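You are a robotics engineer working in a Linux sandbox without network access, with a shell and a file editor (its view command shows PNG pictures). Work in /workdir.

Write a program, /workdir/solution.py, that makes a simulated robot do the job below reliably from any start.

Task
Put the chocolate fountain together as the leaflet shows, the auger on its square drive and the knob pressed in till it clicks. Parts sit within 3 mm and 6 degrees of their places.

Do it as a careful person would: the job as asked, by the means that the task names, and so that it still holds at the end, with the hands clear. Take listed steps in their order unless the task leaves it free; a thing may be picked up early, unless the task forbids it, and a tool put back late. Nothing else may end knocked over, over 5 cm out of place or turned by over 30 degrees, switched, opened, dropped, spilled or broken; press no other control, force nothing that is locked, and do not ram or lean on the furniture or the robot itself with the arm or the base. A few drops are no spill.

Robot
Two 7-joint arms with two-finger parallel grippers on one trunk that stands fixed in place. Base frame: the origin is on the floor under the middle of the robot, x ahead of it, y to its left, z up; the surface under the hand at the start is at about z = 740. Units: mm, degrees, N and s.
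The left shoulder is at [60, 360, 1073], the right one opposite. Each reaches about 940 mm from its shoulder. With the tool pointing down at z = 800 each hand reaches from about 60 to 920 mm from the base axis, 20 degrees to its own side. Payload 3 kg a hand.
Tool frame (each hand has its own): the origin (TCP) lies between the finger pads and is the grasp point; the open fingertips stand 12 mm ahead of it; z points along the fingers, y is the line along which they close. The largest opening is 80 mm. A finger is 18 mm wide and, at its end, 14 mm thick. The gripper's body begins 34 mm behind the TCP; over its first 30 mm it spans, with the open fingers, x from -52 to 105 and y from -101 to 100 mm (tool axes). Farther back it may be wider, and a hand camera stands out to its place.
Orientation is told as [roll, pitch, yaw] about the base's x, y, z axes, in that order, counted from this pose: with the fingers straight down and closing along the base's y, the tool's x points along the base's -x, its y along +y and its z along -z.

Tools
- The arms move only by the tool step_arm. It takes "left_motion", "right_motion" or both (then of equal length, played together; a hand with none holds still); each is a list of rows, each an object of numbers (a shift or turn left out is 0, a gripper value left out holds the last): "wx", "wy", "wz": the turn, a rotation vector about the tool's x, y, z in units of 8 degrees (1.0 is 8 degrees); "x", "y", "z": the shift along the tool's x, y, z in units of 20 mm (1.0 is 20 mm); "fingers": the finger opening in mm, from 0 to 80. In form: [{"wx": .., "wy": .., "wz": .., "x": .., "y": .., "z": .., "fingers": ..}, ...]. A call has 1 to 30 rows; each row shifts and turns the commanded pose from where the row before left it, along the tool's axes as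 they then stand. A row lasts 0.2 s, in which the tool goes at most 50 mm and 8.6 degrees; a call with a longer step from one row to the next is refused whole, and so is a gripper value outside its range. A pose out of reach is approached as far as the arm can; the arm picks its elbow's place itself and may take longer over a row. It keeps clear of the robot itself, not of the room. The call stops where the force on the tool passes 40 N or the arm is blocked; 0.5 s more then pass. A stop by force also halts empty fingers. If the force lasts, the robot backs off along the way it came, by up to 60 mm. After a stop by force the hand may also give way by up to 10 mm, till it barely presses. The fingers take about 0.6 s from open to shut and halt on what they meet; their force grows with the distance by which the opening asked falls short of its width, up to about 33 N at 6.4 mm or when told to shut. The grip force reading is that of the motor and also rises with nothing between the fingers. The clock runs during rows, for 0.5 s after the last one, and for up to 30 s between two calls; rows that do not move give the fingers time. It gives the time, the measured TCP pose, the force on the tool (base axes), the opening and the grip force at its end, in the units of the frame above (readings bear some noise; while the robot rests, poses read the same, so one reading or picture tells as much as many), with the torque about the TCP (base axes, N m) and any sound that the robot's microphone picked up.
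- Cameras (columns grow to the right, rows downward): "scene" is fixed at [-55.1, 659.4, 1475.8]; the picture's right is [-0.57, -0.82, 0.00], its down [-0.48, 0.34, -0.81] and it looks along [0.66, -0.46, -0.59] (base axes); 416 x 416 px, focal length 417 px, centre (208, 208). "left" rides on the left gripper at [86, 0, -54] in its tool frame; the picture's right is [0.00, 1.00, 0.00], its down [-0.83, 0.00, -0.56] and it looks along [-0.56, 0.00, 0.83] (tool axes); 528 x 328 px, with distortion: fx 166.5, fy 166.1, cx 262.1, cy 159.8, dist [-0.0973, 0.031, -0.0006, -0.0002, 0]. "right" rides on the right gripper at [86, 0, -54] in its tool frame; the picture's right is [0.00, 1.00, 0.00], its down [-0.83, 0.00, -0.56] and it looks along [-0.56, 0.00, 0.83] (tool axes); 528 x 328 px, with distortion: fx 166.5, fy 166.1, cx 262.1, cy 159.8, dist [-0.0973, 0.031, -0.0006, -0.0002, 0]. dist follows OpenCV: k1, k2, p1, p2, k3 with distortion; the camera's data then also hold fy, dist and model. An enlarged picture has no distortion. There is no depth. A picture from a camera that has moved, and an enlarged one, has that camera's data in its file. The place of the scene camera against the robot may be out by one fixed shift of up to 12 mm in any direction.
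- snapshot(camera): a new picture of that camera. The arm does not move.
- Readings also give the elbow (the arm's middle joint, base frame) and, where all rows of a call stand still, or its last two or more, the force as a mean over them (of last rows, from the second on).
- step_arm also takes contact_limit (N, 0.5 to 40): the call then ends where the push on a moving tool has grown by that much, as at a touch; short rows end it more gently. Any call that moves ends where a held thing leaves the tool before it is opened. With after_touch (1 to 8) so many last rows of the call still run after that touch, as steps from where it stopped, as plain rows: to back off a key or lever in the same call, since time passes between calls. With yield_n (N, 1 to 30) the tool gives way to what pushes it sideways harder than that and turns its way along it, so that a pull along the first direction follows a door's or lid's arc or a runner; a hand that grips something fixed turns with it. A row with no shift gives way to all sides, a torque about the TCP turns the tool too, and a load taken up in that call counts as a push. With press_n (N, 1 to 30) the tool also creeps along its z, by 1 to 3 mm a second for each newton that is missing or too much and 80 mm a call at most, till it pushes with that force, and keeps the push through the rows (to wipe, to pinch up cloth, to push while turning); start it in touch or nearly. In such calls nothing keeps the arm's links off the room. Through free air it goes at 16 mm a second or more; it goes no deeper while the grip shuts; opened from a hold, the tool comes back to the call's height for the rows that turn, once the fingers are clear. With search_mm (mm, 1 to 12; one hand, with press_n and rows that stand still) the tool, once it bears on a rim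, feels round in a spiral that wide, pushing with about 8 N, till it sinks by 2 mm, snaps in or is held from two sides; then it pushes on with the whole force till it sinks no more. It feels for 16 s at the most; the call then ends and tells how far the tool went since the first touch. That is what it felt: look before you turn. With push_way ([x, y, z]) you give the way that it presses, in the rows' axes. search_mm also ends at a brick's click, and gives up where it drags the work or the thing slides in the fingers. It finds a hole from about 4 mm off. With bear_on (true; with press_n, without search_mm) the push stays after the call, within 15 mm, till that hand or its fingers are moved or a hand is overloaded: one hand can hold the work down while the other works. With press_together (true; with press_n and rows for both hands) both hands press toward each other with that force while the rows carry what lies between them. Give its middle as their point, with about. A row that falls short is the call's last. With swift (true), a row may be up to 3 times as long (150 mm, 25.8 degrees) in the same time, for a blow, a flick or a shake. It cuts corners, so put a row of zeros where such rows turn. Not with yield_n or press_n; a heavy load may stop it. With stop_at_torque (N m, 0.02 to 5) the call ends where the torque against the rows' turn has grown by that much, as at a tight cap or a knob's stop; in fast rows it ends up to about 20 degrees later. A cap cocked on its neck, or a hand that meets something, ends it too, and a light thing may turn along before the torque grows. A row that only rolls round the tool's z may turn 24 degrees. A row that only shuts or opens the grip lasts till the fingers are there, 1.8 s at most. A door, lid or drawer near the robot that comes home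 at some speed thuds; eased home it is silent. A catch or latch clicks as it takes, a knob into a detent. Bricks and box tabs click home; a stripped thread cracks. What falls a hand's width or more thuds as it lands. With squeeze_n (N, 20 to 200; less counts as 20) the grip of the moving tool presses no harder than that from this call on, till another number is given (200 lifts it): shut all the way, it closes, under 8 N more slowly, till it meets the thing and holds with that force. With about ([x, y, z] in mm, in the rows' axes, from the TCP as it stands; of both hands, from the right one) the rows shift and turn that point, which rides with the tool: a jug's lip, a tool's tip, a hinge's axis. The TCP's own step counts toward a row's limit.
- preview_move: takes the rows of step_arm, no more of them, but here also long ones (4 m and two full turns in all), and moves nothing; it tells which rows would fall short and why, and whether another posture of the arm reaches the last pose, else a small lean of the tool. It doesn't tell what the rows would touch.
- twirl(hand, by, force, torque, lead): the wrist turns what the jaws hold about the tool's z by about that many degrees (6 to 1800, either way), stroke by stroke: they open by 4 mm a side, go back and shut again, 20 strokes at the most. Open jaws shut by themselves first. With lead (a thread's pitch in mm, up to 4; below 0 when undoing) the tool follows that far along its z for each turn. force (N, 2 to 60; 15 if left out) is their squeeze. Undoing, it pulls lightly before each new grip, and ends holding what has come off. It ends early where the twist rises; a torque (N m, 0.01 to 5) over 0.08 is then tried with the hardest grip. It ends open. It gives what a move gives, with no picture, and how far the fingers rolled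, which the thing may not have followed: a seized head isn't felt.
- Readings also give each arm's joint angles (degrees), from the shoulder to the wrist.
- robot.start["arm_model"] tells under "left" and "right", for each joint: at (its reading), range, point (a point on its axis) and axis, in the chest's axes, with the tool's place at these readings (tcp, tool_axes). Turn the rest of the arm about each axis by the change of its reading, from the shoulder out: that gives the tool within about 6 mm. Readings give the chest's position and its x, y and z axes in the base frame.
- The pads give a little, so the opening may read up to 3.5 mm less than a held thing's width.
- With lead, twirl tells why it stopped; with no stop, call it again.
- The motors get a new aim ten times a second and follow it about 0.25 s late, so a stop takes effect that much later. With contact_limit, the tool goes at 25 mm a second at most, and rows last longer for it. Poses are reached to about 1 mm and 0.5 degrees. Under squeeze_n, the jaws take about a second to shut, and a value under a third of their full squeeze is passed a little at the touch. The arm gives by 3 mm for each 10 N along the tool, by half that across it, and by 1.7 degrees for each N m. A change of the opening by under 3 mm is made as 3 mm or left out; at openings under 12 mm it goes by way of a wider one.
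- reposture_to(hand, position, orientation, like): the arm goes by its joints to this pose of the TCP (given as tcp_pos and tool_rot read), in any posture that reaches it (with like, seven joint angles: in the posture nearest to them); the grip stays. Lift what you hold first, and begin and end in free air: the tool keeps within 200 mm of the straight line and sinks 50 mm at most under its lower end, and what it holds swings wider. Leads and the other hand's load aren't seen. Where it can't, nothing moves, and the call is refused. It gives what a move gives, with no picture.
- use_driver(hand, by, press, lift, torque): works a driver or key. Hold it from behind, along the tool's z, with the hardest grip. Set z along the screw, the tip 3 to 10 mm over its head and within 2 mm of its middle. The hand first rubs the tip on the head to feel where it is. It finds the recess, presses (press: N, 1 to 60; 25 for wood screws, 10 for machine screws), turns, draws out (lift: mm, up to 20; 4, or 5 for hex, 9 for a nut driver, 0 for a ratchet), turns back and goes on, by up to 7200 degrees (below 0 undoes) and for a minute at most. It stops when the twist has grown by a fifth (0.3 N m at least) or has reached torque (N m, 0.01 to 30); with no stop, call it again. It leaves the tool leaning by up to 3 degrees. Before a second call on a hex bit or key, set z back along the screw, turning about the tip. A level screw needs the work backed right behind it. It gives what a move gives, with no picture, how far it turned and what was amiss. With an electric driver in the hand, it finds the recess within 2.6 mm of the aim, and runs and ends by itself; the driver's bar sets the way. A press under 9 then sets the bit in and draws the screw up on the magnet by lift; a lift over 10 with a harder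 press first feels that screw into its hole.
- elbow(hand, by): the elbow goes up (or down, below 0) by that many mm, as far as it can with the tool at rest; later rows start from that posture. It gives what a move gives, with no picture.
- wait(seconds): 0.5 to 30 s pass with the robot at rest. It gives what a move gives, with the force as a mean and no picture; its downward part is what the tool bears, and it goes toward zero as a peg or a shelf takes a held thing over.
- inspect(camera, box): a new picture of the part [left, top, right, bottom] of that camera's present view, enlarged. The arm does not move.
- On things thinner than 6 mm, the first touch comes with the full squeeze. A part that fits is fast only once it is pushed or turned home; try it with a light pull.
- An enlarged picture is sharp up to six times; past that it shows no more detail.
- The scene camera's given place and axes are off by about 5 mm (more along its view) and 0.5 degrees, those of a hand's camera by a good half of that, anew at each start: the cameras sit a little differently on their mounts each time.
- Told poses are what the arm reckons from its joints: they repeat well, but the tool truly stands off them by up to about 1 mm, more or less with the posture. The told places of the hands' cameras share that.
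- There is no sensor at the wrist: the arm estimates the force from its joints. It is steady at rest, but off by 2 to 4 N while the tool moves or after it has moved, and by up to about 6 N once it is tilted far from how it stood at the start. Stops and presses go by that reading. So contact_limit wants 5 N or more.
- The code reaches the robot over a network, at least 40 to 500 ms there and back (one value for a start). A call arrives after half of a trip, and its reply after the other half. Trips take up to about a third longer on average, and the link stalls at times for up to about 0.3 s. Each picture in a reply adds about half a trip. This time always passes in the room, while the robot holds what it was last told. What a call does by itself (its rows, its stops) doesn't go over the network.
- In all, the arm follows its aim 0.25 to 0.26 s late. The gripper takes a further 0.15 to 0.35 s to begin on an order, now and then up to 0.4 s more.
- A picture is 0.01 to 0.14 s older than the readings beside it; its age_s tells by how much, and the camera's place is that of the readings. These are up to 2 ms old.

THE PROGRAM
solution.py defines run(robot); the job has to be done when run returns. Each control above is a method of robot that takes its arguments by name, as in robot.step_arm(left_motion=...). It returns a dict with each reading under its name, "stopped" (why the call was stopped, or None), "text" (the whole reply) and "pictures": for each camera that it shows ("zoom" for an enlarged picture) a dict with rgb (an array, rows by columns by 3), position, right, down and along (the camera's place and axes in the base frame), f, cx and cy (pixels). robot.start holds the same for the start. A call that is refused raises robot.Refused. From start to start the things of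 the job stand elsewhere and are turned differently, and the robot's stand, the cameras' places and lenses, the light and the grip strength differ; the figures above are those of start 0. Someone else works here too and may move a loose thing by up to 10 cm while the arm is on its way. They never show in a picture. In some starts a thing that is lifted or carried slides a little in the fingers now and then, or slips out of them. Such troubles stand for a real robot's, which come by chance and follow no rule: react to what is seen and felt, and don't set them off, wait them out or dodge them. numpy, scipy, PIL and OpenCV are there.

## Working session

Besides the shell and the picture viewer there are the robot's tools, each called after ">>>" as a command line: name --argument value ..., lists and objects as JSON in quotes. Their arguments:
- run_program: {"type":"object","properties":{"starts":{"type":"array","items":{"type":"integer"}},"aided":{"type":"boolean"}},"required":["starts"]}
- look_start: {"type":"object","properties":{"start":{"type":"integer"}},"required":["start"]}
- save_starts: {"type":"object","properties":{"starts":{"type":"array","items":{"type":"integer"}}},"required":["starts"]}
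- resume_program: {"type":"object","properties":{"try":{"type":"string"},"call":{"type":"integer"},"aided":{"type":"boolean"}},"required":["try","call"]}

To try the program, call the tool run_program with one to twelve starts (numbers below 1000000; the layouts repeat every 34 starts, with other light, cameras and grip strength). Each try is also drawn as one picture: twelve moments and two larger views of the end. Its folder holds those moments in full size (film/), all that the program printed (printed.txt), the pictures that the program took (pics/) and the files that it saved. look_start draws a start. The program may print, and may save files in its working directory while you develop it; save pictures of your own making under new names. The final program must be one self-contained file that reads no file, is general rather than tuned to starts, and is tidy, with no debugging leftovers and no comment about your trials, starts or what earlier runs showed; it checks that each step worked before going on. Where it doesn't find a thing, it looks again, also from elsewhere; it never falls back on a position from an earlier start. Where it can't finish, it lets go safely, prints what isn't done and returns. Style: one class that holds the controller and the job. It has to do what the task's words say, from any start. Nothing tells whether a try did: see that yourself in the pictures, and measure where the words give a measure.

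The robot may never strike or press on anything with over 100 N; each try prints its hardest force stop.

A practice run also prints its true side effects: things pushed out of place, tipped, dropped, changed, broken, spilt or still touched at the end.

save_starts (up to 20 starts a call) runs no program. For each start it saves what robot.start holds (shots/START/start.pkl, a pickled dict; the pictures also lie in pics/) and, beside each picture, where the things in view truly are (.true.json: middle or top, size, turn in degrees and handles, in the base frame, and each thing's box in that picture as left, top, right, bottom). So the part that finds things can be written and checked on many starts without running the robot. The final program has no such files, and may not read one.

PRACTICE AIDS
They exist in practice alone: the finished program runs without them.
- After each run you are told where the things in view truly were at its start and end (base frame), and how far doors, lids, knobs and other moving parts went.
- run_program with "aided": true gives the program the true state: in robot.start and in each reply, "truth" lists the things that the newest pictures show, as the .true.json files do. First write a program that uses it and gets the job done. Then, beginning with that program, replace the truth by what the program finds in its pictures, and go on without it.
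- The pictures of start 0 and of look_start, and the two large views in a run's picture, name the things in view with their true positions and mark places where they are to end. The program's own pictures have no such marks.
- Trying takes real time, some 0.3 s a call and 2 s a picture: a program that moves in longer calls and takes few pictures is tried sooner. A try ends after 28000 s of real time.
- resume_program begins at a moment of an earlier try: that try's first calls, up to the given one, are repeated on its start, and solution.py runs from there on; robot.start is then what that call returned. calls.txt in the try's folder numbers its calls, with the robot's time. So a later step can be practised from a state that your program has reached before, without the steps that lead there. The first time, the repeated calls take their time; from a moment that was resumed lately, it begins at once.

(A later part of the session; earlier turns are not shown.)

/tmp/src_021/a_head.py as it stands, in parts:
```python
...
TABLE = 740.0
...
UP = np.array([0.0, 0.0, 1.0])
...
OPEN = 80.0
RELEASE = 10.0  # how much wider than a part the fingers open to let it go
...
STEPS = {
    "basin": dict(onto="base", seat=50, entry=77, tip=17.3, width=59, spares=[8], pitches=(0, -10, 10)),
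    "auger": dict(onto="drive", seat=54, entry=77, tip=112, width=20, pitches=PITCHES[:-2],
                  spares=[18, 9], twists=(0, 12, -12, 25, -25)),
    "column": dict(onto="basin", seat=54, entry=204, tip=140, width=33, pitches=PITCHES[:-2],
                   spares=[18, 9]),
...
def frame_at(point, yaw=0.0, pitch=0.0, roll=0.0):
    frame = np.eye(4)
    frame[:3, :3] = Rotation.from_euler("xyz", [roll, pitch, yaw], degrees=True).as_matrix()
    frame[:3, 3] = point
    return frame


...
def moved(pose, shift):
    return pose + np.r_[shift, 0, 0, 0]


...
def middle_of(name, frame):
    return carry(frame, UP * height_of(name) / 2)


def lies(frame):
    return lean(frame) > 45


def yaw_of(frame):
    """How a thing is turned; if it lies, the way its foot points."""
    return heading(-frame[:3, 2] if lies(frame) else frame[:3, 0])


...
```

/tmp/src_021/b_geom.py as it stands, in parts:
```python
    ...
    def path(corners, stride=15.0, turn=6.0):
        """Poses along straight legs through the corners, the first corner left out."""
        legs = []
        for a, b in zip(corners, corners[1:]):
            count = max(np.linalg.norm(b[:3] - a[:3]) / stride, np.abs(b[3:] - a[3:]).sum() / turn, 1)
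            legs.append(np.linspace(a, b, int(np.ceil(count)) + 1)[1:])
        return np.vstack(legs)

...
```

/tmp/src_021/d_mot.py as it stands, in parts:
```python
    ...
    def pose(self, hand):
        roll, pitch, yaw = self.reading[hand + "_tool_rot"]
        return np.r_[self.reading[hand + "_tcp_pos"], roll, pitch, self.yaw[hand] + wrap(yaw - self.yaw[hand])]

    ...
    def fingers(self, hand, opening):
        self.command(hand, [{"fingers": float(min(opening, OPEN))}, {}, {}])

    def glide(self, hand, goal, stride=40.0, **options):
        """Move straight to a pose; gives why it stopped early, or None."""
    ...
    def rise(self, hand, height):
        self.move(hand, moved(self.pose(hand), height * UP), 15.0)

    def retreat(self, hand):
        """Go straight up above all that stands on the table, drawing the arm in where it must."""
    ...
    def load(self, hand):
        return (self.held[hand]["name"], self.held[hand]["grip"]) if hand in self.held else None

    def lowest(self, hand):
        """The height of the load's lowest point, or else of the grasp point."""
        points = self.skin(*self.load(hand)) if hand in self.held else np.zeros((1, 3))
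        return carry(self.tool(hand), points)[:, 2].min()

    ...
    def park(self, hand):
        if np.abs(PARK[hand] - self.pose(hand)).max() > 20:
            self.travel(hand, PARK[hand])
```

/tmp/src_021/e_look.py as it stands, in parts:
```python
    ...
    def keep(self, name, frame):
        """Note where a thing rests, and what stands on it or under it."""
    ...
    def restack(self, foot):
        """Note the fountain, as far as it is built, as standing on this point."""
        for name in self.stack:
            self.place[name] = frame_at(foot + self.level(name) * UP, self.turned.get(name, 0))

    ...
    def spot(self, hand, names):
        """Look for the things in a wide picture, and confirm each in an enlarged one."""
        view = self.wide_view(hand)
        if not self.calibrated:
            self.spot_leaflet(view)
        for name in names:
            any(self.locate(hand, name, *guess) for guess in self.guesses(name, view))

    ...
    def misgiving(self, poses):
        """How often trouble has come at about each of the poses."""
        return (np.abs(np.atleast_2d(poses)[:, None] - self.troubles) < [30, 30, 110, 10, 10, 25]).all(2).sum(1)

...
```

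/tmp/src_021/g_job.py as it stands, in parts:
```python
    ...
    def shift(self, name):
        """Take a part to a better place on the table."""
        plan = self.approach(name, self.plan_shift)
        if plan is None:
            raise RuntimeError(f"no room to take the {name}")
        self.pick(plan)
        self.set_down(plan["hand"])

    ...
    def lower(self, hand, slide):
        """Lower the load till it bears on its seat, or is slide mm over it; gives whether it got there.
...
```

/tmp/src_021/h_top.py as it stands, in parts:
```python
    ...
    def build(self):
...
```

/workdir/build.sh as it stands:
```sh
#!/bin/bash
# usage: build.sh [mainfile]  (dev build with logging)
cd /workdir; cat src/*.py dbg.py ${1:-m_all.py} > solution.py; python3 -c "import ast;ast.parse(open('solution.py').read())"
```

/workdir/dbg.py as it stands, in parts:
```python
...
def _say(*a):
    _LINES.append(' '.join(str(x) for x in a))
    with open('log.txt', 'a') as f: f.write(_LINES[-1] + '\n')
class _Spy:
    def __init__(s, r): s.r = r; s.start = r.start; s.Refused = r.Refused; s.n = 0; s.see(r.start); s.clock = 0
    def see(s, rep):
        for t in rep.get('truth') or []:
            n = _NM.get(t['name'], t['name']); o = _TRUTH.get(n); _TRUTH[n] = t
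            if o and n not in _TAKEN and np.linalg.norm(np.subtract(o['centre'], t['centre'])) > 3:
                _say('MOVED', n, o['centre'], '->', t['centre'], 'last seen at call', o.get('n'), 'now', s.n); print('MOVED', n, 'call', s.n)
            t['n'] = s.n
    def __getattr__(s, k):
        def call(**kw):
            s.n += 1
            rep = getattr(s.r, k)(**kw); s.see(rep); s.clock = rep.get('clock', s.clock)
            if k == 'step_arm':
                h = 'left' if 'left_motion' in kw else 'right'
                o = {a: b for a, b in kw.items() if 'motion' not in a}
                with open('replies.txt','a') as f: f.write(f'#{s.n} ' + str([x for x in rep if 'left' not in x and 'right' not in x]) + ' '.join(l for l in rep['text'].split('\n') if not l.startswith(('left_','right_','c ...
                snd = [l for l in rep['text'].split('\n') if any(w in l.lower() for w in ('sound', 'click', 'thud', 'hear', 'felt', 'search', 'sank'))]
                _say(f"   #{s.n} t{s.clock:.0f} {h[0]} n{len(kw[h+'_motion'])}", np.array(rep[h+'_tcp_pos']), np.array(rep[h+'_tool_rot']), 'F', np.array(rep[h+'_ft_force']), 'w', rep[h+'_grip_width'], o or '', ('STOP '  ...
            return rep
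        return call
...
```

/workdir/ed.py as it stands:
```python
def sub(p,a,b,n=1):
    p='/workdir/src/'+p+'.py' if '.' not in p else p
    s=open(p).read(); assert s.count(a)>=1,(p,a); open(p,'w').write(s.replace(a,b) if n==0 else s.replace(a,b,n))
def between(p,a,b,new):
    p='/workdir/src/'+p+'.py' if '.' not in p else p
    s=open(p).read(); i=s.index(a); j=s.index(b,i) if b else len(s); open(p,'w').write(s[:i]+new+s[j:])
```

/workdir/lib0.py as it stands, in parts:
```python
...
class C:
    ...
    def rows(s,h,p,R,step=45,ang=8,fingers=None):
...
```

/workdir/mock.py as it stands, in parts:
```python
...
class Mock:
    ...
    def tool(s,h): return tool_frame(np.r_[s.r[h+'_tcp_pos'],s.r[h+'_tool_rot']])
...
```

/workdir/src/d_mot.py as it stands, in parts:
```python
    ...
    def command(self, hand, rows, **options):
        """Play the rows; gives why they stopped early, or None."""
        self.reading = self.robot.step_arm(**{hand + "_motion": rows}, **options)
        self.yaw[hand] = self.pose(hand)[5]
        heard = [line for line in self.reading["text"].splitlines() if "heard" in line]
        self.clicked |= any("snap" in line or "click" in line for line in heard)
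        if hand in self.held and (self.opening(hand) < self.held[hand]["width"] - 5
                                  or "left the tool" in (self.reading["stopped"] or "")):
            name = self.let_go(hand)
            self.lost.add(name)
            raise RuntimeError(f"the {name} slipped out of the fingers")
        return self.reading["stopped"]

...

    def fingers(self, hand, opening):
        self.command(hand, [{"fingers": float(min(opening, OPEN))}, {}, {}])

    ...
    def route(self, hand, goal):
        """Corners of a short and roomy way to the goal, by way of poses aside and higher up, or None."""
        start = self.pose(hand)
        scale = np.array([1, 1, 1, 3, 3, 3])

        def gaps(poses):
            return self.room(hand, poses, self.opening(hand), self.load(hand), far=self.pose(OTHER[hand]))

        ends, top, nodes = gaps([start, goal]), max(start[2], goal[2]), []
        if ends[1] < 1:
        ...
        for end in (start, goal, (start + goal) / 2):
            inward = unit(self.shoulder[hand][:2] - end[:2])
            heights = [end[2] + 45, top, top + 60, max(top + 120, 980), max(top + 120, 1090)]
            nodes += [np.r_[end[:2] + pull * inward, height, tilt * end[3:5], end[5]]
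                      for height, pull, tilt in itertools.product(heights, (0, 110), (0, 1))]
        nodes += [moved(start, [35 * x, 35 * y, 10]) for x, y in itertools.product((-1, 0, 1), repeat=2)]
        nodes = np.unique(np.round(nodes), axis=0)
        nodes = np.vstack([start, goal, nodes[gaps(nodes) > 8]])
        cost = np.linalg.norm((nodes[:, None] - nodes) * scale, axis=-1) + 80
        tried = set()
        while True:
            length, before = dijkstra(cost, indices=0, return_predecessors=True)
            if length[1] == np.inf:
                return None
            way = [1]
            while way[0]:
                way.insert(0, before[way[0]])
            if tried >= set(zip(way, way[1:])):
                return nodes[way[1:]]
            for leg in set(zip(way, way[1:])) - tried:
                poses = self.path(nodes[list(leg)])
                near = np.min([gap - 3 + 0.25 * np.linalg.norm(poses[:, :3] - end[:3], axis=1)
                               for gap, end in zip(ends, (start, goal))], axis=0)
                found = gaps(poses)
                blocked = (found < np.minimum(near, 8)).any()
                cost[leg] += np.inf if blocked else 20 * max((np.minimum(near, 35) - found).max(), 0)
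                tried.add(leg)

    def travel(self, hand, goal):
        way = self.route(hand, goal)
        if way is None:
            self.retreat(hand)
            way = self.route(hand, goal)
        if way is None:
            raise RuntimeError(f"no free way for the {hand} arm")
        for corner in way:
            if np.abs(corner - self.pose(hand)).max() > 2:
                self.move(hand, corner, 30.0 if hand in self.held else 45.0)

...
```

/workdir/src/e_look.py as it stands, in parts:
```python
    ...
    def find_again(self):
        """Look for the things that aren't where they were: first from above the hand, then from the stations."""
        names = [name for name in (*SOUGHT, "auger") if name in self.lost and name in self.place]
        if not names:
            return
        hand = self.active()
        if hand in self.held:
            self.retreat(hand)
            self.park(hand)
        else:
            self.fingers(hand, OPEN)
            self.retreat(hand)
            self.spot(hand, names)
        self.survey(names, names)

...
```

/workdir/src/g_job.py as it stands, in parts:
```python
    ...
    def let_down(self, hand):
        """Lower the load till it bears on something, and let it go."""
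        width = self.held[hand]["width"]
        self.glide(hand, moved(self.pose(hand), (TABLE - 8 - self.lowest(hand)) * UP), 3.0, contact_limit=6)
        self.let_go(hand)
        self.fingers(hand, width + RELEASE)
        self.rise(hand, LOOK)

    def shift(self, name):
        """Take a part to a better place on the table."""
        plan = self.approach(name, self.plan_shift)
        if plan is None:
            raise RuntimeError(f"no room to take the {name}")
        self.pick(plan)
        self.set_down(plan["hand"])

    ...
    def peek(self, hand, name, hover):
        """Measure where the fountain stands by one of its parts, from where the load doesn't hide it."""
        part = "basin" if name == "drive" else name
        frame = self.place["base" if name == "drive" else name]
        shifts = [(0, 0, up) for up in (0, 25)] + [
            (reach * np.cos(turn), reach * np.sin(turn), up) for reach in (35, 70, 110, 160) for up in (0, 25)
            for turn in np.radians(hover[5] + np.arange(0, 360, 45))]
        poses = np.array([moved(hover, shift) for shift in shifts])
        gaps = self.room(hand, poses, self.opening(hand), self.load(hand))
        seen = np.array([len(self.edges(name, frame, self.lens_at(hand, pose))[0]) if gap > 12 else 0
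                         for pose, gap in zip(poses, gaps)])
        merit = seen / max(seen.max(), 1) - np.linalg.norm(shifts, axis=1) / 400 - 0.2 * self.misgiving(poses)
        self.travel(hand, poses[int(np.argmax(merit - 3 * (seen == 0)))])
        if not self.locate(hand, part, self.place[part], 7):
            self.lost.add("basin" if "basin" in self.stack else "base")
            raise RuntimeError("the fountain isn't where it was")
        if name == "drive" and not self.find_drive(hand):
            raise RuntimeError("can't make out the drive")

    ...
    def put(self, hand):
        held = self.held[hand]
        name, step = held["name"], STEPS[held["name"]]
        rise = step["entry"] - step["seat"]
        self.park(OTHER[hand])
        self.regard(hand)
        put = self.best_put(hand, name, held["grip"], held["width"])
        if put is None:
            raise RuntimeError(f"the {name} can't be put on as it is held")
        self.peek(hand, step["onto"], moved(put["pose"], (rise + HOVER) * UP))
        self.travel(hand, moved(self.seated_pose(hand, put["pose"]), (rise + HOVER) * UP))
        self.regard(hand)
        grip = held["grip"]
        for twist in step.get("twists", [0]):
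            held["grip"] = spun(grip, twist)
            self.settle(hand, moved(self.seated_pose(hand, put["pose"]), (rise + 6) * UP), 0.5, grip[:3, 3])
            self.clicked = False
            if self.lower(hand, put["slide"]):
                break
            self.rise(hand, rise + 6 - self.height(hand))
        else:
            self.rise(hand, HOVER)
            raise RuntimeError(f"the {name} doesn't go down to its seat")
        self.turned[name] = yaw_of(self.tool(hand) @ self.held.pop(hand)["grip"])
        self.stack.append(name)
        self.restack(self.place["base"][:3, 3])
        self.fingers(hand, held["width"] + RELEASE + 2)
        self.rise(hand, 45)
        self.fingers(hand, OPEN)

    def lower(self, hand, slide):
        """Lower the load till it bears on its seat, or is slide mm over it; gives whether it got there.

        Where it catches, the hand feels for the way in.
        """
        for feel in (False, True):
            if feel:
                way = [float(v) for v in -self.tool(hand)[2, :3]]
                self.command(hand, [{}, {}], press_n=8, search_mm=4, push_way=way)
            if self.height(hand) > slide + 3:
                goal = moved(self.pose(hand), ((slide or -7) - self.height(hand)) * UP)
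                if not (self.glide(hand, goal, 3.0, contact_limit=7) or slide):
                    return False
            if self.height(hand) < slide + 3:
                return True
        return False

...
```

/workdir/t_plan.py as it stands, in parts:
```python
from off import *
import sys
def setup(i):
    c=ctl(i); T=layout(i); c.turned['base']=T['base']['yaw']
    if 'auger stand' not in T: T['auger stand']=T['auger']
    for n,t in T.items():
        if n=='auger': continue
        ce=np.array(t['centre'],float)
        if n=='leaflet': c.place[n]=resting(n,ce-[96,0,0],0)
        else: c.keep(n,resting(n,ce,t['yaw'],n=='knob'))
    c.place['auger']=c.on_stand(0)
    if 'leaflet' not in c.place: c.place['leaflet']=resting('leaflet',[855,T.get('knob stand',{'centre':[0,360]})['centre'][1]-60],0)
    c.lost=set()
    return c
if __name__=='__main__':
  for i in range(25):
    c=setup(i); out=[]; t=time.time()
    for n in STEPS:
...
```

```bash
cd /workdir && cat > /tmp/e.py <<'EOF'
import sys; sys.path.insert(0,'/workdir')
from ed import *
between('d_mot','''            name = self.let_go(hand)
            self.lost.add(name)''','    def fingers(self','''            name = self.held[hand]["name"]
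            self.let_go(hand, fallen=True)
            raise RuntimeError(f"the {name} slipped out of the fingers")
        return self.reading["stopped"]

    def let_go(self, hand, fallen=False):
        """Open the fingers and rise. Over the fountain's middle the load counts as on it, else as on the table."""
        held = self.held.pop(hand)
        name, frame = held["name"], self.tool(hand) @ held["grip"]
        if np.linalg.norm((frame - self.place["base"])[:2, 3]) < 15 and not lies(frame):
            self.turned[name] = yaw_of(frame)
            self.stack.append(name)
            self.restack(self.place["base"][:3, 3])
        else:
            self.keep(name, frame)
            self.lost |= {name} if fallen else set()
        self.fingers(hand, held["width"] + RELEASE + 2)
        self.rise(hand, 45)
        self.fingers(hand, OPEN)

''')
between('g_job','''        self.turned[name] = yaw_of(self.tool(hand) @ self.held.pop''','    def lower(self','''        self.let_go(hand)

''')
between('g_job','''        width = self.held[hand]["width"]
        self.glide(hand, moved(self.pose(hand), (TABLE - 8''','    def shift(self','''        self.glide(hand, moved(self.pose(hand), (TABLE - 8 - self.lowest(hand)) * UP), 3.0, contact_limit=6)
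        self.let_go(hand)

''')
sub('e_look','''        if hand in self.held:
            self.retreat(hand)
            self.park(hand)
        else:
            self.fingers(hand, OPEN)
            self.retreat(hand)
            self.spot(hand, names)
''','''        self.retreat(hand)
        if hand in self.held:
            self.park(hand)
        else:
            self.spot(hand, names)
''')
sub('d_mot','''        cost = np.linalg.norm((nodes[:, None] - nodes) * scale, axis=-1) + 80
''','''        legs, low = nodes[:, None] - nodes, np.minimum.outer(nodes[:, 2], nodes[:, 2]) < top - 30
        cost = np.linalg.norm(legs * scale, axis=-1) + 80
        cost += 3 * (hand in self.held) * low * np.linalg.norm(legs[..., :2], axis=-1)
''')
sub('d_mot','''"""Corners of a short and roomy way to the goal, by way of poses aside and higher up, or None."""''','''"""Corners of a short and roomy way to the goal, or None; a load goes up first, and then across."""''')
sub('d_mot','20 * max((np.minimum(near, 35) - found).max(), 0)','0.8 * max((np.minimum(near, 35) - found).max(), 0) ** 2')
sub('g_job','''        merit = seen / max(seen.max(), 1) - np.linalg.norm(shifts, axis=1) / 400 - 0.2 * self.misgiving(poses)
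''','''        way = np.linalg.norm(shifts, axis=1) + 0.7 * np.linalg.norm((poses - self.pose(hand))[:, :2], axis=1)
        merit = seen / max(seen.max(), 1) - way / 330 - 0.2 * self.misgiving(poses)
''')
sub('g_job',"np.argmax(merit - 3 * (seen == 0))","np.argmax(merit - 9 * (seen < 30))")
sub('dbg.py',"""            s.n += 1
            rep = getattr(s.r, k)(**kw);""","""            s.n += 1; fake = k == 'step_arm' and _fake(s, kw)
            rep = getattr(s.r, k)(**kw)
            if fake: rep['stopped'] = 'emulated: the held thing left the tool'
            s""".replace("\n            s\"","")[:-1])
sub('dbg.py',"class _Spy:",'''_SLIP = {}
def _fake(s, kw):
    c = _SLIP.get('ctl'); h = 'left' if 'left_motion' in kw else 'right'
    if not c or h not in c.held or 'contact_limit' in kw: return False
    n, g = c.load(h); T = c.tool(h); rows = kw[h + '_motion']
    if n not in _SLIP: return False
    for i, r in enumerate(rows):
        D = frame_at([20 * r.get(a, 0) for a in 'xyz']); D[:3, :3] = Rotation.from_rotvec([8 * r.get('w' + a, 0) for a in 'xyz'], degrees=True).as_matrix(); T = T @ D
        m = middle_of(n, T @ g); d = np.linalg.norm((m - c.place['base'][:3, 3])[:2]); up = m[2] - middle_of(n, c.held[h]['rest'])[2]
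        kind, v = _SLIP[n]
        if (d < v if kind == 'near' else up > v):
            r['fingers'] = min(80.0, c.held[h]['width'] + 14); kw[h + '_motion'] = rows[:i + 3]; del _SLIP[n]
            _say(f'EMU {n} {kind} d{d:.0f} up{up:.0f}'); print(f'EMU {n} d{d:.0f} up{up:.0f}'); return True
    return False
class _Spy:''')
EOF
python3 /tmp/e.py; grep -n -A4 'fake = ' dbg.py
cat > m_emu.py <<'EOF'
def _main(c):
    rng = np.random.default_rng(int(abs(sum(c.robot.start['left_tcp_pos'])) * 1000))
    _SLIP['ctl'] = c
    for n in rng.choice(list(STEPS), 4, replace=False):
        _SLIP[str(n)] = ('near', rng.uniform(20, 200)) if rng.random() < 0.5 else ('up', rng.uniform(30, 200) * (0.45 if n in ('basin', 'auger') else 1))
    c.build()
EOF
./build.sh m_emu.py && OMP_NUM_THREADS=1 timeout 560 python3 mock.py "[(6,None),(7,2),(8,3),(13,None),(10,5),(12,104)]"
```

```text
34:            s.n += 1; fake = k == 'step_arm' and _fake(s, kw)
35-            rep = getattr(s.r, k)(**kw)
36-            if fake: rep['stopped'] = 'emulated: the held thing left the tool'
37-             s.see(rep); s.clock = rep.get('clock', s.clock)
38-            if k == 'step_arm':Traceback (most recent call last):
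  File "<string>", line 1, in <module>
    import ast;ast.parse(open('solution.py').read())
               ~~~~~~~~~^^^^^^^^^^^^^^^^^^^^^^^^^^^^
    return compile(source, filename, mode, flags,
                   _feature_version=feature_version, optimize=optimize)
  File "<unknown>", line 1429
    s.see(rep); s.clock = rep.get('clock', s.clock)
IndentationError: unexpected indent
```

```bash
cd /workdir && sed -i '37s/^ //' dbg.py && ./build.sh m_emu.py && OMP_NUM_THREADS=1 timeout 560 python3 mock.py "[(6,None),(7,2),(8,3),(13,None),(10,5),(12,104)]"; OMP_NUM_THREADS=1 python3 mock.py v 13 | sed -n '75,135p' | cut -c1-70 | paste - - | column -t -s$'\t'
```

```text
6/None OK  calls 164 rows 1175 gap (21.8, 84) 26s  
7/2 OK  calls 202 rows 1454 gap (12.8, 29) 39s ['moved knob', 'slip column'] the column slipped out of the fingers; the knob isn't where it was
8/3 OK  calls 176 rows 1217 gap (22.0, 102) 30s ['moved knob', 'slip basin'] the basin slipped out of the fingers; the knob isn't where it was
13/None OK  calls 151 rows 1095 gap (12.2, 1) 15s  
10/5 OK  calls 176 rows 1208 gap (22.2, 136) 33s ['moved crown', 'slip crown'] the crown isn't where it was; the crown slipped out of the fingers
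12/104 OK  calls 178 rows 1297 gap (17.8, 62) 24s ['moved crown', 'slip auger'] the auger slipped out of the fingers; the crown isn't where it wasbash: column: command not found
```

```bash
cd /workdir && OMP_NUM_THREADS=1 python3 mock.py v 13 | awk '$3>3' | sed -n '28,90p' | sed 's/  */ /g; s/\. / /g' | cut -c1-50 | paste - - -
```

```text
34 l 4 [582 -48 866 0 10 -45.] 70 	36 l 5 [676 2 954 -0 -1 -38.] 80 	37 l 4 [770 52 953 0 -12 -30.] 80 
39 l 4 [770 52 918 0 -12 -30.] 38 	40 l 9 [770 52 888 0 -12 -30.] 38 	42 l 6 [770 52 928 0 -12 -30.] 19 
43 l 5 [ 770 52 1025 0 -12 -30.] 19 	44 l 9 [580 -46 965 -0 -12 -64.] 19 	46 l 13 [580 -46 920 0 -12 -64.] 19 touch
48 l 4 [580 -46 965 0 -12 -64.] 31 	50 l 14 [ 340 470 1080 0 0 0.] 80 	51 r 16 [856 -74 960 0 -24 15.] 80 
53 r 4 [856 -74 925 0 -24 15.] 51 	54 r 9 [856 -74 895 0 -24 15.] 51 	56 r 6 [856 -74 935 0 -24 15.] 32 
57 r 10 [ 727 -77 1146 -0 -24 45.] 32 	58 r 6 [ 598 -80 1146 -0 -24 75.] 32 	61 r 20 [ 580 -49 1048 -0 -24 75.] 32 
62 r 19 [580 -49 995 -0 -24 75.] 32 	63 r 19 [580 -49 949 -0 -24 75.] 32 touch	65 r 4 [580 -49 994 -0 -24 75.] 44 
67 r 8 [ 534 -179 961 -0 -12 45.] 80 	68 r 7 [ 693 -231 838 -0 0 15.] 80 	70 r 4 [ 693 -231 803 -0 0 15.] 71 
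71 r 9 [ 693 -231 773 -0 0 15.] 71 	73 r 6 [ 693 -231 813 -0 0 15.] 52 	74 r 8 [ 693 -231 1017 -0 0 15.] 52 
75 r 4 [ 662 -185 1017 0 0 30.] 52 	76 r 5 [ 621 -116 1062 0 0 30.] 52 	77 r 5 [ 581 -47 1017 0 0 30.] 52 
79 r 25 [581 -47 931 0 0 30.] 52 	81 r 4 [581 -47 976 0 0 30.] 64 	84 r 13 [ 892 -441 841 -0 -24 0.] 80 
86 r 4 [ 892 -441 806 0 -24 0.] 65 	87 r 9 [ 892 -441 776 -0 -24 0.] 65 	89 r 6 [ 892 -441 816 -0 -24 0.] 46 
90 r 9 [ 892 -441 1045 0 -24 0.] 46 	91 r 18 [ 606 -25 1045 0 -24 90.] 46 	94 r 24 [581 -49 935 0 -24 90.] 46 
96 r 4 [581 -49 980 0 -24 90.] 58 	98 r 22 [ 602 -444 840 0 15 -15.] 80 	100 r 4 [ 602 -444 805 0 15 -15.] 59 
101 r 9 [ 602 -444 775 0 15 -15.] 59 	103 r 6 [ 602 -444 815 0 15 -15.] 40 	104 r 8 [ 602 -444 1019 -0 15 -15.] 40 
105 r 12 [ 637 -142 1019 0 15 30.] 40 	107 r 4 [ 582 -46 1019 0 15 30.] 40 	109 r 24 [582 -46 943 -0 15 30.] 40 touch
111 r 4 [582 -46 988 -0 15 30.] 52 	113 r 13 [ 340 -470 1080 -0 0 0.] 80 	114 l 13 [793 437 831 0 0 0.] 80 
116 l 4 [793 437 796 0 0 0.] 74 	117 l 9 [793 437 766 0 0 0.] 74 	119 l 6 [793 437 806 0 0 0.] 55 
120 l 8 [ 793 437 1010 0 0 0.] 55 	121 l 18 [ 606 -22 1010 -0 0 -45.] 55 	124 l 9 [581 -47 979 0 0 -45.] 55 touch
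126 l 4 [ 581 -47 1024 0 0 -45.] 67 	128 l 14 [ 340 470 1080 0 0 -0.] 80 	129 r 14 [ 461 -210 1080 0 23 66.] 80 
130 r 13 [ 573 30 1080 0 45 127.] 80 	131 r 8 [660 96 822 -0 45 127.] 80 	133 r 4 [660 96 787 0 45 127.] 40 
```

```bash
cd /workdir && sed -i 's/0.8 \* max((np.minimum(near, 35)/0.55 * max((np.minimum(near, 35)/' src/d_mot.py && ./build.sh m_emu.py
```

```text
(no output)
```

>>> run_program --starts '[18,19,20,21,22,23,48,49,50,51,52,53]' --aided true

```text
start 18: the program ran to its end; ended at 546 s after 355 calls; force stops 0; side effects: none; picture: runs/022_start18/film.png
truly, at the start (base frame, mm): fountain base middle [626.0, 1.0, 778.0], turned -82.0 degrees; fountain basin middle [578.0, 277.0, 757.0], turned 35.0 degrees; auger middle [778.0, 108.0, 837.0], turned -91.0 degrees; fountain column middle [741.0, -160.0, 824.0], turned -171.0 degrees; large fountain tier middle [534.0, -205.0, 756.0], turned 112.0 degrees; middle fountain tier middle [810.0, -376.0, 756.0], turned -136.0 degrees; small fountain tier middle [627.0, -387.0, 756.0], turned -180.0 degrees; fountain crown middle [793.0, 263.0, 753.0], turned -69.0 degrees; crown knob middle [793.0, 401.0, 751.0], turned 38.0 degrees; knob stand middle [765.0, 345.0, 750.0], turned -90.0 degrees; auger stand middle [778.0, 108.0, 761.0], turned -91.0 degrees; leaflet middle [945.0, 282.0, 873.0], turned -91.0 degrees
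truly, at the end (base frame, mm): fountain base middle [626.0, 1.0, 778.0], turned -82.0 degrees; fountain basin middle [625.0, 1.0, 807.0], turned 20.0 degrees; fountain column middle [625.0, 1.0, 878.0], turned -156.0 degrees; large fountain tier middle [625.0, 1.0, 850.0], turned 127.0 degrees; middle fountain tier middle [625.0, 2.0, 888.0], turned -106.0 degrees; small fountain tier middle [625.0, 1.0, 924.0], turned -166.0 degrees; fountain crown middle [625.0, 2.0, 966.0], turned -53.0 degrees; crown knob middle [625.0, 2.0, 977.0], turned 124.0 degrees
EMU basin d281 up71
Trouble: the basin slipped out of the fingers
EMU large tier d223 up156
Trouble: the large tier slipped out of the fingers
EMU small tier d389 up186
Trouble: the small tier slipped out of the fingers
EMU knob d202 up217
Trouble: the knob slipped out of the fingers
The fountain is put together.
clock 546 calls 355 cpu 74 stack 9 click True

start 19: the program ran to its end; ended at 841 s after 687 calls; force stops 0; side effects: none; picture: runs/022_start19/film.png
truly, at the start (base frame, mm): fountain base middle [570.0, 34.0, 778.0], turned -174.0 degrees; fountain basin middle [487.0, 251.0, 757.0], turned -106.0 degrees; auger middle [774.0, 90.0, 837.0], turned -72.0 degrees; fountain column middle [781.0, -144.0, 824.0], turned 18.0 degrees; large fountain tier middle [507.0, -155.0, 756.0], turned 2.0 degrees; middle fountain tier middle [924.0, -285.0, 756.0], turned -17.0 degrees; small fountain tier middle [679.0, -361.0, 756.0], turned 68.0 degrees; fountain crown middle [668.0, 219.0, 753.0], turned -61.0 degrees; crown knob middle [651.0, 364.0, 751.0], turned -111.0 degrees; knob stand middle [765.0, 345.0, 750.0], turned -90.0 degrees; auger stand middle [774.0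, 90.0, 761.0], turned -72.0 degrees
truly, at the end (base frame, mm): fountain base middle [570.0, 34.0, 778.0], turned -174.0 degrees; fountain basin middle [570.0, 35.0, 807.0], turned -92.0 degrees; fountain column middle [569.0, 35.0, 878.0], turned 48.0 degrees; large fountain tier middle [569.0, 34.0, 850.0], turned -40.0 degrees; middle fountain tier middle [568.0, 35.0, 888.0], turned 71.0 degrees; small fountain tier middle [568.0, 36.0, 924.0], turned 113.0 degrees; fountain crown middle [712.0, 157.0, 753.0], turned 129.0 degrees; crown knob middle [651.0, 364.0, 751.0], turned -111.0 degrees
EMU basin d231 up24
Trouble: the basin slipped out of the fingers
EMU large tier d200 up40
Trouble: the large tier slipped out of the fingers
EMU small tier d411 up214
Trouble: the small tier slipped out of the fingers
EMU crown d207 up155
Trouble: the crown slipped out of the fingers
Trouble: can't find the crown
Trouble: can't find the crown
Trouble: can't find the crown
Trouble: can't find the crown
Trouble: can't find the crown
Trouble: can't find the crown
Trouble: can't find the crown
Trouble: can't find the crown
Trouble: can't find the crown
Not done: crown, knob not in place.
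clock 841 calls 687 cpu 105 stack 7 click False

start 20: the program ran to its end; ended at 315 s after 202 calls; force stops 0; side effects: none; picture: runs/022_start20/film.png
truly, at the start (base frame, mm): fountain base middle [603.0, -47.0, 778.0], turned 173.0 degrees; fountain basin middle [537.0, 196.0, 757.0], turned 31.0 degrees; auger middle [786.0, 94.0, 837.0], turned -65.0 degrees; fountain column middle [857.0, -370.0, 824.0], turned 20.0 degrees; large fountain tier middle [655.0, -254.0, 756.0], turned 169.0 degrees; middle fountain tier middle [885.0, -231.0, 756.0], turned 92.0 degrees; small fountain tier middle [659.0, -456.0, 756.0], turned 53.0 degrees; fountain crown middle [787.0, -107.0, 753.0], turned 129.0 degrees; crown knob middle [754.0, 239.0, 751.0], turned -10.0 degrees; knob stand middle [791.0, 275.0, 750.0], turned -122.0 degrees; auger stand middle [786.0, 94.0, 761.0], turned -65.0 degrees; leaflet middle [954.0, 220.0, 873.0], turned -90.0 degrees
truly, at the end (base frame, mm): fountain base middle [603.0, -47.0, 778.0], turned 173.0 degrees; fountain basin middle [539.0, 76.0, 767.0], turned 15.0 degrees; auger middle [786.0, 94.0, 837.0], turned -65.0 degrees; fountain column middle [857.0, -370.0, 824.0], turned 20.0 degrees; large fountain tier middle [655.0, -254.0, 756.0], turned 169.0 degrees; middle fountain tier middle [885.0, -231.0, 756.0], turned 92.0 degrees; small fountain tier middle [659.0, -456.0, 756.0], turned 53.0 degrees; fountain crown middle [787.0, -107.0, 753.0], turned 129.0 degrees; crown knob middle [754.0, 239.0, 751.0], turned -10.0 degrees
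EMU basin d54 up100
Trouble: the basin slipped out of the fingers
Trouble: the basin isn't seen to sit home
Trouble: the basin isn't where it was
Trouble: the basin isn't where it was
Trouble: the basin isn't where it was
Trouble: the basin isn't where it was
Trouble: can't find the basin
Trouble: the basin isn't where it was
Trouble: the basin isn't where it was
Trouble: the basin isn't where it was
Not done: basin, auger, column, large tier, middle tier, small tier, crown, knob not in place.
clock 315 calls 202 cpu 38 stack 1 click False

start 21: the program ran to its end; ended at 374 s after 275 calls; force stops 0; side effects: none; picture: runs/022_start21/film.png
truly, at the start (base frame, mm): fountain base middle [606.0, 65.0, 778.0], turned 14.0 degrees; fountain basin middle [610.0, 305.0, 757.0], turned -84.0 degrees; auger middle [783.0, 196.0, 837.0], turned -72.0 degrees; fountain column middle [865.0, -54.0, 824.0], turned 171.0 degrees; large fountain tier middle [579.0, -184.0, 756.0], turned 37.0 degrees; middle fountain tier middle [784.0, -222.0, 756.0], turned 88.0 degrees; small fountain tier middle [577.0, -417.0, 756.0], turned -2.0 degrees; fountain crown middle [797.0, 39.0, 753.0], turned 134.0 degrees; crown knob middle [764.0, 341.0, 751.0], turned 151.0 degrees; auger stand middle [783.0, 196.0, 761.0], turned -72.0 degrees; knob stand middle [765.0, 395.0, 750.0], turned -90.0 degrees
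truly, at the end (base frame, mm): fountain base middle [606.0, 65.0, 778.0], turned 14.0 degrees; fountain basin middle [610.0, 193.0, 770.0], turned -104.0 degrees; auger middle [783.0, 196.0, 837.0], turned -72.0 degrees; fountain column middle [865.0, -54.0, 824.0], turned 171.0 degrees; large fountain tier middle [579.0, -184.0, 756.0], turned 37.0 degrees; middle fountain tier middle [784.0, -222.0, 756.0], turned 88.0 degrees; small fountain tier middle [577.0, -417.0, 756.0], turned -2.0 degrees; fountain crown middle [797.0, 39.0, 753.0], turned 134.0 degrees; crown knob middle [764.0, 341.0, 751.0], turned 151.0 degrees
EMU basin d118 up128
Trouble: the basin slipped out of the fingers
Trouble: the basin isn't where it was
Trouble: the basin isn't where it was
Trouble: the basin isn't where it was
Trouble: the basin isn't where it was
Trouble: the basin isn't where it was
Trouble: the basin isn't where it was
Trouble: the basin isn't where it was
Trouble: the basin isn't where it was
Trouble: the basin isn't where it was
Not done: basin, auger, column, large tier, middle tier, small tier, crown, knob not in place.
clock 374 calls 275 cpu 48 stack 1 click False

start 22: the program ran to its end; ended at 838 s after 545 calls; force stops 0; side effects: none; picture: runs/022_start22/film.png
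truly, at the start (base frame, mm): fountain base middle [636.0, -37.0, 778.0], turned 1.0 degrees; fountain basin middle [571.0, 294.0, 757.0], turned -8.0 degrees; auger middle [794.0, 72.0, 837.0], turned -102.0 degrees; fountain column middle [742.0, -176.0, 824.0], turned -44.0 degrees; large fountain tier middle [470.0, -241.0, 756.0], turned -158.0 degrees; middle fountain tier middle [924.0, -283.0, 756.0], turned -40.0 degrees; small fountain tier middle [564.0, -473.0, 756.0], turned 151.0 degrees; fountain crown middle [668.0, 127.0, 753.0], turned -101.0 degrees; crown knob middle [817.0, 367.0, 751.0], turned -168.0 degrees; auger stand middle [794.0, 72.0, 761.0], turned -102.0 degrees; knob stand middle [765.0, 295.0, 750.0], turned -90.0 degrees; leaflet middle [954.0, 220.0, 873.0], turned -90.0 degrees
truly, at the end (base frame, mm): fountain base middle [636.0, -37.0, 778.0], turned 1.0 degrees; fountain basin middle [635.0, -36.0, 807.0], turned -34.0 degrees; fountain column middle [635.0, -36.0, 878.0], turned -28.0 degrees; large fountain tier middle [617.0, -182.0, 756.0], turned 84.0 degrees; middle fountain tier middle [924.0, -283.0, 756.0], turned -40.0 degrees; small fountain tier middle [564.0, -473.0, 756.0], turned 151.0 degrees; fountain crown middle [668.0, 127.0, 753.0], turned -101.0 degrees; crown knob middle [817.0, 367.0, 751.0], turned -168.0 degrees
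EMU basin d54 up99
Trouble: the basin slipped out of the fingers
EMU large tier d54 up244
Trouble: the large tier slipped out of the fingers
Trouble: the large tier isn't seen to sit home
Trouble: can't find the large tier
Trouble: can't find the large tier
Trouble: can't find the large tier
Trouble: can't find the large tier
Trouble: can't find the large tier
Trouble: can't find the large tier
Trouble: can't find the large tier
Trouble: can't find the large tier
Not done: large tier, middle tier, small tier, crown, knob not in place.
clock 838 calls 545 cpu 82 stack 4 click False

start 23: the program ran to its end; ended at 850 s after 608 calls; force stops 0; side effects: none; picture: runs/022_start23/film.png
truly, at the start (base frame, mm): fountain base middle [601.0, -90.0, 778.0], turned -8.0 degrees; fountain basin middle [540.0, 191.0, 757.0], turned 119.0 degrees; auger middle [720.0, 168.0, 837.0], turned -92.0 degrees; fountain column middle [798.0, -441.0, 824.0], turned -38.0 degrees; large fountain tier middle [562.0, -285.0, 756.0], turned 76.0 degrees; middle fountain tier middle [883.0, -215.0, 756.0], turned -156.0 degrees; small fountain tier middle [495.0, -453.0, 756.0], turned 27.0 degrees; fountain crown middle [821.0, 144.0, 753.0], turned -116.0 degrees; crown knob middle [763.0, 253.0, 751.0], turned -179.0 degrees
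truly, at the end (base frame, mm): fountain base middle [601.0, -90.0, 778.0], turned -8.0 degrees; fountain basin middle [601.0, -89.0, 807.0], turned 104.0 degrees; fountain column middle [601.0, -89.0, 878.0], turned -9.0 degrees; large fountain tier middle [647.0, -205.0, 763.0], turned -18.0 degrees; middle fountain tier middle [883.0, -215.0, 756.0], turned -156.0 degrees; small fountain tier middle [495.0, -453.0, 756.0], turned 27.0 degrees; fountain crown middle [821.0, 144.0, 753.0], turned -116.0 degrees; crown knob middle [763.0, 253.0, 751.0], turned -179.0 degrees
EMU auger d174 up112
Trouble: the auger slipped out of the fingers
EMU large tier d27 up245
Trouble: the large tier slipped out of the fingers
Trouble: the large tier isn't seen to sit home
Trouble: can't find the large tier
Trouble: can't find the large tier
Trouble: can't find the large tier
Trouble: can't find the large tier
Trouble: can't find the large tier
Trouble: can't find the large tier
Trouble: can't find the large tier
Trouble: can't find the large tier
Not done: large tier, middle tier, small tier, crown, knob not in place.
clock 850 calls 608 cpu 91 stack 4 click False

start 48: the program ran to its end; ended at 724 s after 341 calls; force stops 0; side effects: none; picture: runs/022_start48/film.png
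truly, at the start (base frame, mm): fountain base middle [612.0, -2.0, 778.0], turned -92.0 degrees; fountain basin middle [622.0, 206.0, 757.0], turned 87.0 degrees; auger middle [783.0, 138.0, 837.0], turned -101.0 degrees; fountain column middle [755.0, -128.0, 824.0], turned -137.0 degrees; large fountain tier middle [529.0, -185.0, 756.0], turned -81.0 degrees; middle fountain tier middle [894.0, -247.0, 756.0], turned 97.0 degrees; small fountain tier middle [571.0, -336.0, 756.0], turned 166.0 degrees; fountain crown middle [760.0, -35.0, 753.0], turned 41.0 degrees; crown knob middle [785.0, 439.0, 751.0], turned 3.0 degrees; auger stand middle [783.0, 138.0, 761.0], turned -101.0 degrees; knob stand middle [769.0, 385.0, 750.0], turned -54.0 degrees; leaflet middle [954.0, 270.0, 873.0], turned -90.0 degrees
truly, at the end (base frame, mm): fountain base middle [612.0, -2.0, 778.0], turned -92.0 degrees; fountain basin middle [611.0, -3.0, 807.0], turned 71.0 degrees; auger middle [550.0, 12.0, 831.0], turned -126.0 degrees; fountain column middle [518.0, 198.0, 763.0], turned 110.0 degrees; large fountain tier middle [529.0, -185.0, 756.0], turned -81.0 degrees; middle fountain tier middle [919.0, -277.0, 756.0], turned 89.0 degrees; small fountain tier middle [571.0, -336.0, 756.0], turned 166.0 degrees; fountain crown middle [765.0, -33.0, 753.0], turned 43.0 degrees; crown knob middle [785.0, 439.0, 751.0], turned 3.0 degrees
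EMU auger d221 up24
Trouble: the auger slipped out of the fingers
EMU column d88 up251
MOVED middle tier call 135
MOVED crown call 135
Trouble: the column slipped out of the fingers
Trouble: the fountain isn't where it was
Trouble: the column doesn't go down to its seat
Trouble: the fountain isn't where it was
Trouble: the column doesn't go down to its seat
Trouble: the column doesn't go down to its seat
Trouble: the column doesn't go down to its seat
Trouble: the column doesn't go down to its seat
Trouble: the fountain isn't where it was
Trouble: the column doesn't go down to its seat
Not done: column, large tier, middle tier, small tier, crown, knob not in place.
clock 724 calls 341 cpu 56 stack 3 click False

start 49: the program ran to its end; ended at 204 s after 133 calls; force stops 0; side effects: none; picture: runs/022_start49/film.png
truly, at the start (base frame, mm): fountain base middle [591.0, -51.0, 778.0], turned -170.0 degrees; fountain basin middle [594.0, 157.0, 757.0], turned -95.0 degrees; auger middle [769.0, 141.0, 837.0], turned -111.0 degrees; fountain column middle [892.0, -157.0, 824.0], turned 30.0 degrees; large fountain tier middle [609.0, -244.0, 756.0], turned -74.0 degrees; middle fountain tier middle [800.0, -370.0, 756.0], turned -50.0 degrees; small fountain tier middle [595.0, -452.0, 756.0], turned -32.0 degrees; fountain crown middle [778.0, -65.0, 753.0], turned -73.0 degrees; crown knob middle [689.0, 294.0, 751.0], turned 64.0 degrees; auger stand middle [769.0, 141.0, 761.0], turned -111.0 degrees; knob stand middle [765.0, 295.0, 750.0], turned -90.0 degrees; leaflet middle [951.0, 235.0, 873.0], turned -89.0 degrees
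truly, at the end (base frame, mm): fountain base middle [591.0, -51.0, 778.0], turned -170.0 degrees; fountain basin middle [591.0, -50.0, 807.0], turned 180.0 degrees; auger middle [566.0, -67.0, 830.0], turned -32.0 degrees; fountain column middle [892.0, -157.0, 824.0], turned 30.0 degrees; large fountain tier middle [609.0, -244.0, 756.0], turned -74.0 degrees; middle fountain tier middle [800.0, -370.0, 756.0], turned -50.0 degrees; small fountain tier middle [595.0, -452.0, 756.0], turned -32.0 degrees; fountain crown middle [778.0, -65.0, 753.0], turned -73.0 degrees; crown knob middle [689.0, 294.0, 751.0], turned 64.0 degrees
EMU basin d160 up124
Trouble: the basin slipped out of the fingers
EMU auger d85 up90
Trouble: the auger slipped out of the fingers
Trouble: no room to take the auger
Trouble: no room to take the auger
Trouble: no room to take the auger
Trouble: no room to take the auger
Trouble: no room to take the auger
Trouble: no room to take the auger
Trouble: no room to take the auger
Trouble: no room to take the auger
Trouble: no room to take the auger
Not done: auger, column, large tier, middle tier, small tier, crown, knob not in place.
clock 204 calls 133 cpu 42 stack 2 click False

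start 50: the program ran to its end; ended at 586 s after 377 calls; force stops 0; side effects: none; picture: runs/022_start50/film.png
truly, at the start (base frame, mm): fountain base middle [560.0, 143.0, 778.0], turned 168.0 degrees; fountain basin middle [530.0, 391.0, 757.0], turned 21.0 degrees; auger middle [764.0, 307.0, 837.0], turned -113.0 degrees; fountain column middle [727.0, 97.0, 824.0], turned 6.0 degrees; large fountain tier middle [526.0, -64.0, 756.0], turned -90.0 degrees; middle fountain tier middle [870.0, -78.0, 756.0], turned 52.0 degrees; small fountain tier middle [446.0, -264.0, 756.0], turned -33.0 degrees; fountain crown middle [839.0, 60.0, 753.0], turned -116.0 degrees; crown knob middle [712.0, 173.0, 751.0], turned -171.0 degrees; auger stand middle [764.0, 307.0, 761.0], turned -113.0 degrees; knob stand middle [765.0, 445.0, 750.0], turned -90.0 degrees; leaflet middle [954.0, 370.0, 873.0], turned -90.0 degrees
truly, at the end (base frame, mm): fountain base middle [560.0, 143.0, 778.0], turned 168.0 degrees; fountain basin middle [623.0, 112.0, 808.0], turned -58.0 degrees; auger middle [764.0, 307.0, 837.0], turned -113.0 degrees; fountain column middle [733.0, 96.0, 824.0], turned 6.0 degrees; large fountain tier middle [526.0, -64.0, 756.0], turned -90.0 degrees; middle fountain tier middle [870.0, -78.0, 756.0], turned 52.0 degrees; small fountain tier middle [446.0, -264.0, 756.0], turned -33.0 degrees; fountain crown middle [839.0, 60.0, 753.0], turned -116.0 degrees; crown knob middle [712.0, 173.0, 751.0], turned -171.0 degrees
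EMU basin d27 up100
MOVED column call 70
Trouble: the basin slipped out of the fingers
Trouble: the basin isn't seen to sit home
Trouble: can't find the basin
Trouble: can't find the basin
Trouble: can't find the basin
Trouble: can't find the basin
Trouble: can't find the basin
Trouble: can't find the basin
Trouble: can't find the basin
Trouble: can't find the basin
Not done: basin, auger, column, large tier, middle tier, small tier, crown, knob not in place.
clock 586 calls 377 cpu 43 stack 1 click False

start 51: the program ran to its end; ended at 136 s after 94 calls; force stops 0; side effects: none; picture: runs/022_start51/film.png
truly, at the start (base frame, mm): fountain base middle [610.0, 110.0, 778.0], turned -123.0 degrees; fountain basin middle [561.0, 361.0, 757.0], turned -128.0 degrees; auger middle [794.0, 192.0, 837.0], turned -81.0 degrees; fountain column middle [874.0, 60.0, 824.0], turned -69.0 degrees; large fountain tier middle [567.0, -107.0, 756.0], turned -96.0 degrees; middle fountain tier middle [856.0, -119.0, 756.0], turned -8.0 degrees; small fountain tier middle [720.0, -258.0, 756.0], turned 88.0 degrees; fountain crown middle [774.0, 19.0, 753.0], turned -62.0 degrees; crown knob middle [824.0, 310.0, 751.0], turned 146.0 degrees; auger stand middle [794.0, 192.0, 761.0], turned -81.0 degrees; knob stand middle [765.0, 445.0, 750.0], turned -90.0 degrees; leaflet middle [954.0, 370.0, 873.0], turned -90.0 degrees
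truly, at the end (base frame, mm): fountain base middle [610.0, 110.0, 778.0], turned -123.0 degrees; fountain basin middle [610.0, 110.0, 807.0], turned -157.0 degrees; auger middle [583.0, 105.0, 830.0], turned -83.0 degrees; fountain column middle [874.0, 60.0, 824.0], turned -69.0 degrees; large fountain tier middle [567.0, -107.0, 756.0], turned -96.0 degrees; middle fountain tier middle [856.0, -119.0, 756.0], turned -8.0 degrees; small fountain tier middle [720.0, -258.0, 756.0], turned 88.0 degrees; fountain crown middle [774.0, 19.0, 753.0], turned -62.0 degrees; crown knob middle [824.0, 310.0, 751.0], turned 146.0 degrees
EMU auger d58 up86
Trouble: the auger slipped out of the fingers
Trouble: no room to take the auger
Trouble: no room to take the auger
Trouble: no room to take the auger
Trouble: no room to take the auger
Trouble: no room to take the auger
Trouble: no room to take the auger
Trouble: no room to take the auger
Trouble: no room to take the auger
Trouble: no room to take the auger
Not done: auger, column, large tier, middle tier, small tier, crown, knob not in place.
clock 136 calls 94 cpu 27 stack 2 click False

start 52: the program ran to its end; ended at 540 s after 320 calls; force stops 0; side effects: none; picture: runs/022_start52/film.png
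truly, at the start (base frame, mm): fountain base middle [626.0, 1.0, 778.0], turned -82.0 degrees; fountain basin middle [578.0, 277.0, 757.0], turned 35.0 degrees; auger middle [778.0, 108.0, 837.0], turned -91.0 degrees; fountain column middle [741.0, -160.0, 824.0], turned -171.0 degrees; large fountain tier middle [534.0, -205.0, 756.0], turned 112.0 degrees; middle fountain tier middle [810.0, -376.0, 756.0], turned -136.0 degrees; small fountain tier middle [627.0, -387.0, 756.0], turned -180.0 degrees; fountain crown middle [793.0, 263.0, 753.0], turned -69.0 degrees; crown knob middle [793.0, 401.0, 751.0], turned 38.0 degrees; auger stand middle [778.0, 108.0, 761.0], turned -91.0 degrees; knob stand middle [765.0, 345.0, 750.0], turned -90.0 degrees
truly, at the end (base frame, mm): fountain base middle [626.0, 1.0, 778.0], turned -82.0 degrees; fountain basin middle [625.0, 1.0, 807.0], turned 20.0 degrees; fountain column middle [625.0, 1.0, 878.0], turned -156.0 degrees; large fountain tier middle [626.0, 2.0, 850.0], turned 128.0 degrees; middle fountain tier middle [625.0, 0.0, 888.0], turned -114.0 degrees; small fountain tier middle [625.0, 1.0, 924.0], turned -164.0 degrees; fountain crown middle [626.0, 0.0, 966.0], turned -69.0 degrees; crown knob middle [626.0, 0.0, 977.0], turned 80.0 degrees
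EMU large tier d224 up156
Trouble: the large tier slipped out of the fingers
EMU middle tier d0 up244
Trouble: the middle tier slipped out of the fingers
EMU small tier d389 up70
Trouble: the small tier slipped out of the fingers
EMU knob d201 up98
Trouble: the knob slipped out of the fingers
The fountain is put together.
clock 540 calls 320 cpu 73 stack 9 click True

start 53: the program ran to its end; ended at 293 s after 158 calls; force stops 0; side effects: none; picture: runs/022_start53/film.png
truly, at the start (base frame, mm): fountain base middle [570.0, 34.0, 778.0], turned -174.0 degrees; fountain basin middle [487.0, 251.0, 757.0], turned -106.0 degrees; auger middle [774.0, 90.0, 837.0], turned -72.0 degrees; fountain column middle [781.0, -144.0, 824.0], turned 18.0 degrees; large fountain tier middle [507.0, -155.0, 756.0], turned 2.0 degrees; middle fountain tier middle [924.0, -285.0, 756.0], turned -17.0 degrees; small fountain tier middle [679.0, -361.0, 756.0], turned 68.0 degrees; fountain crown middle [668.0, 219.0, 753.0], turned -61.0 degrees; crown knob middle [651.0, 364.0, 751.0], turned -111.0 degrees; knob stand middle [765.0, 345.0, 750.0], turned -90.0 degrees; auger stand middle [774.0, 90.0, 761.0], turned -72.0 degrees; leaflet middle [950.0, 296.0, 873.0], turned -90.0 degrees
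truly, at the end (base frame, mm): fountain base middle [570.0, 34.0, 778.0], turned -174.0 degrees; fountain basin middle [571.0, 34.0, 807.0], turned -122.0 degrees; auger middle [742.0, 69.0, 772.0], turned 93.0 degrees; fountain column middle [781.0, -144.0, 824.0], turned 18.0 degrees; large fountain tier middle [507.0, -155.0, 756.0], turned 2.0 degrees; middle fountain tier middle [924.0, -285.0, 756.0], turned -17.0 degrees; small fountain tier middle [679.0, -361.0, 756.0], turned 68.0 degrees; fountain crown middle [668.0, 219.0, 753.0], turned -61.0 degrees; crown knob middle [651.0, 364.0, 751.0], turned -111.0 degrees
EMU auger d102 up97
Trouble: the auger slipped out of the fingers
Trouble: the auger isn't where it was
Trouble: the auger isn't where it was
Trouble: can't get a steady view of the auger
Trouble: can't get a steady view of the auger
Trouble: can't get a steady view of the auger
Trouble: can't get a steady view of the auger
Trouble: the auger isn't where it was
Trouble: no room to take the auger
Trouble: no room to take the auger
Not done: auger, column, large tier, middle tier, small tier, crown, knob not in place.
clock 293 calls 158 cpu 76 stack 2 click False
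```

```bash
cd /workdir && ls runs/022_start19 runs/022_start19/film | head -40; python3 - <<'EOF'
import pickle,glob
for s in (19,20,21,22,23,48,49,50,51,53):
    t=pickle.load(open(f'/workdir/runs/022_start{s}/log.pkl','rb'))['truth']
    print(s,[(n,v['centre'],v.get('tilt')) for n,v in t.items() if v.get('tilt') and n not in('knob','leaflet')])
EOF
```

```text
runs/022_start19:
calls.txt
film
film.png
log.pkl
log.txt
pics
printed.txt
replies.txt
solution.py

runs/022_start19/film:
00_0s.png
01_36s.png
02_62s.png
03_99s.png
04_148s.png
05_190s.png
06_275s.png
07_344s.png
08_479s.png
09_661s.png
10_733s.png
11_841s.png
19 [('crown', [712.0, 157.0, 753.0], 180)]
20 [('basin', [539.0, 76.0, 767.0], 14)]
21 [('basin', [610.0, 193.0, 770.0], 19)]
22 [('large tier', [617.0, -182.0, 756.0], 180)]
23 [('large tier', [647.0, -205.0, 763.0], 164)]
48 [('auger', [550.0, 12.0, 831.0], 83), ('column', [518.0, 198.0, 763.0], 95)]
49 [('auger', [566.0, -67.0, 830.0], 86)]
50 [('basin', [623.0, 112.0, 808.0], 22)]
51 [('auger', [583.0, 105.0, 830.0], 86)]
53 [('auger', [742.0, 69.0, 772.0], 90)]
```

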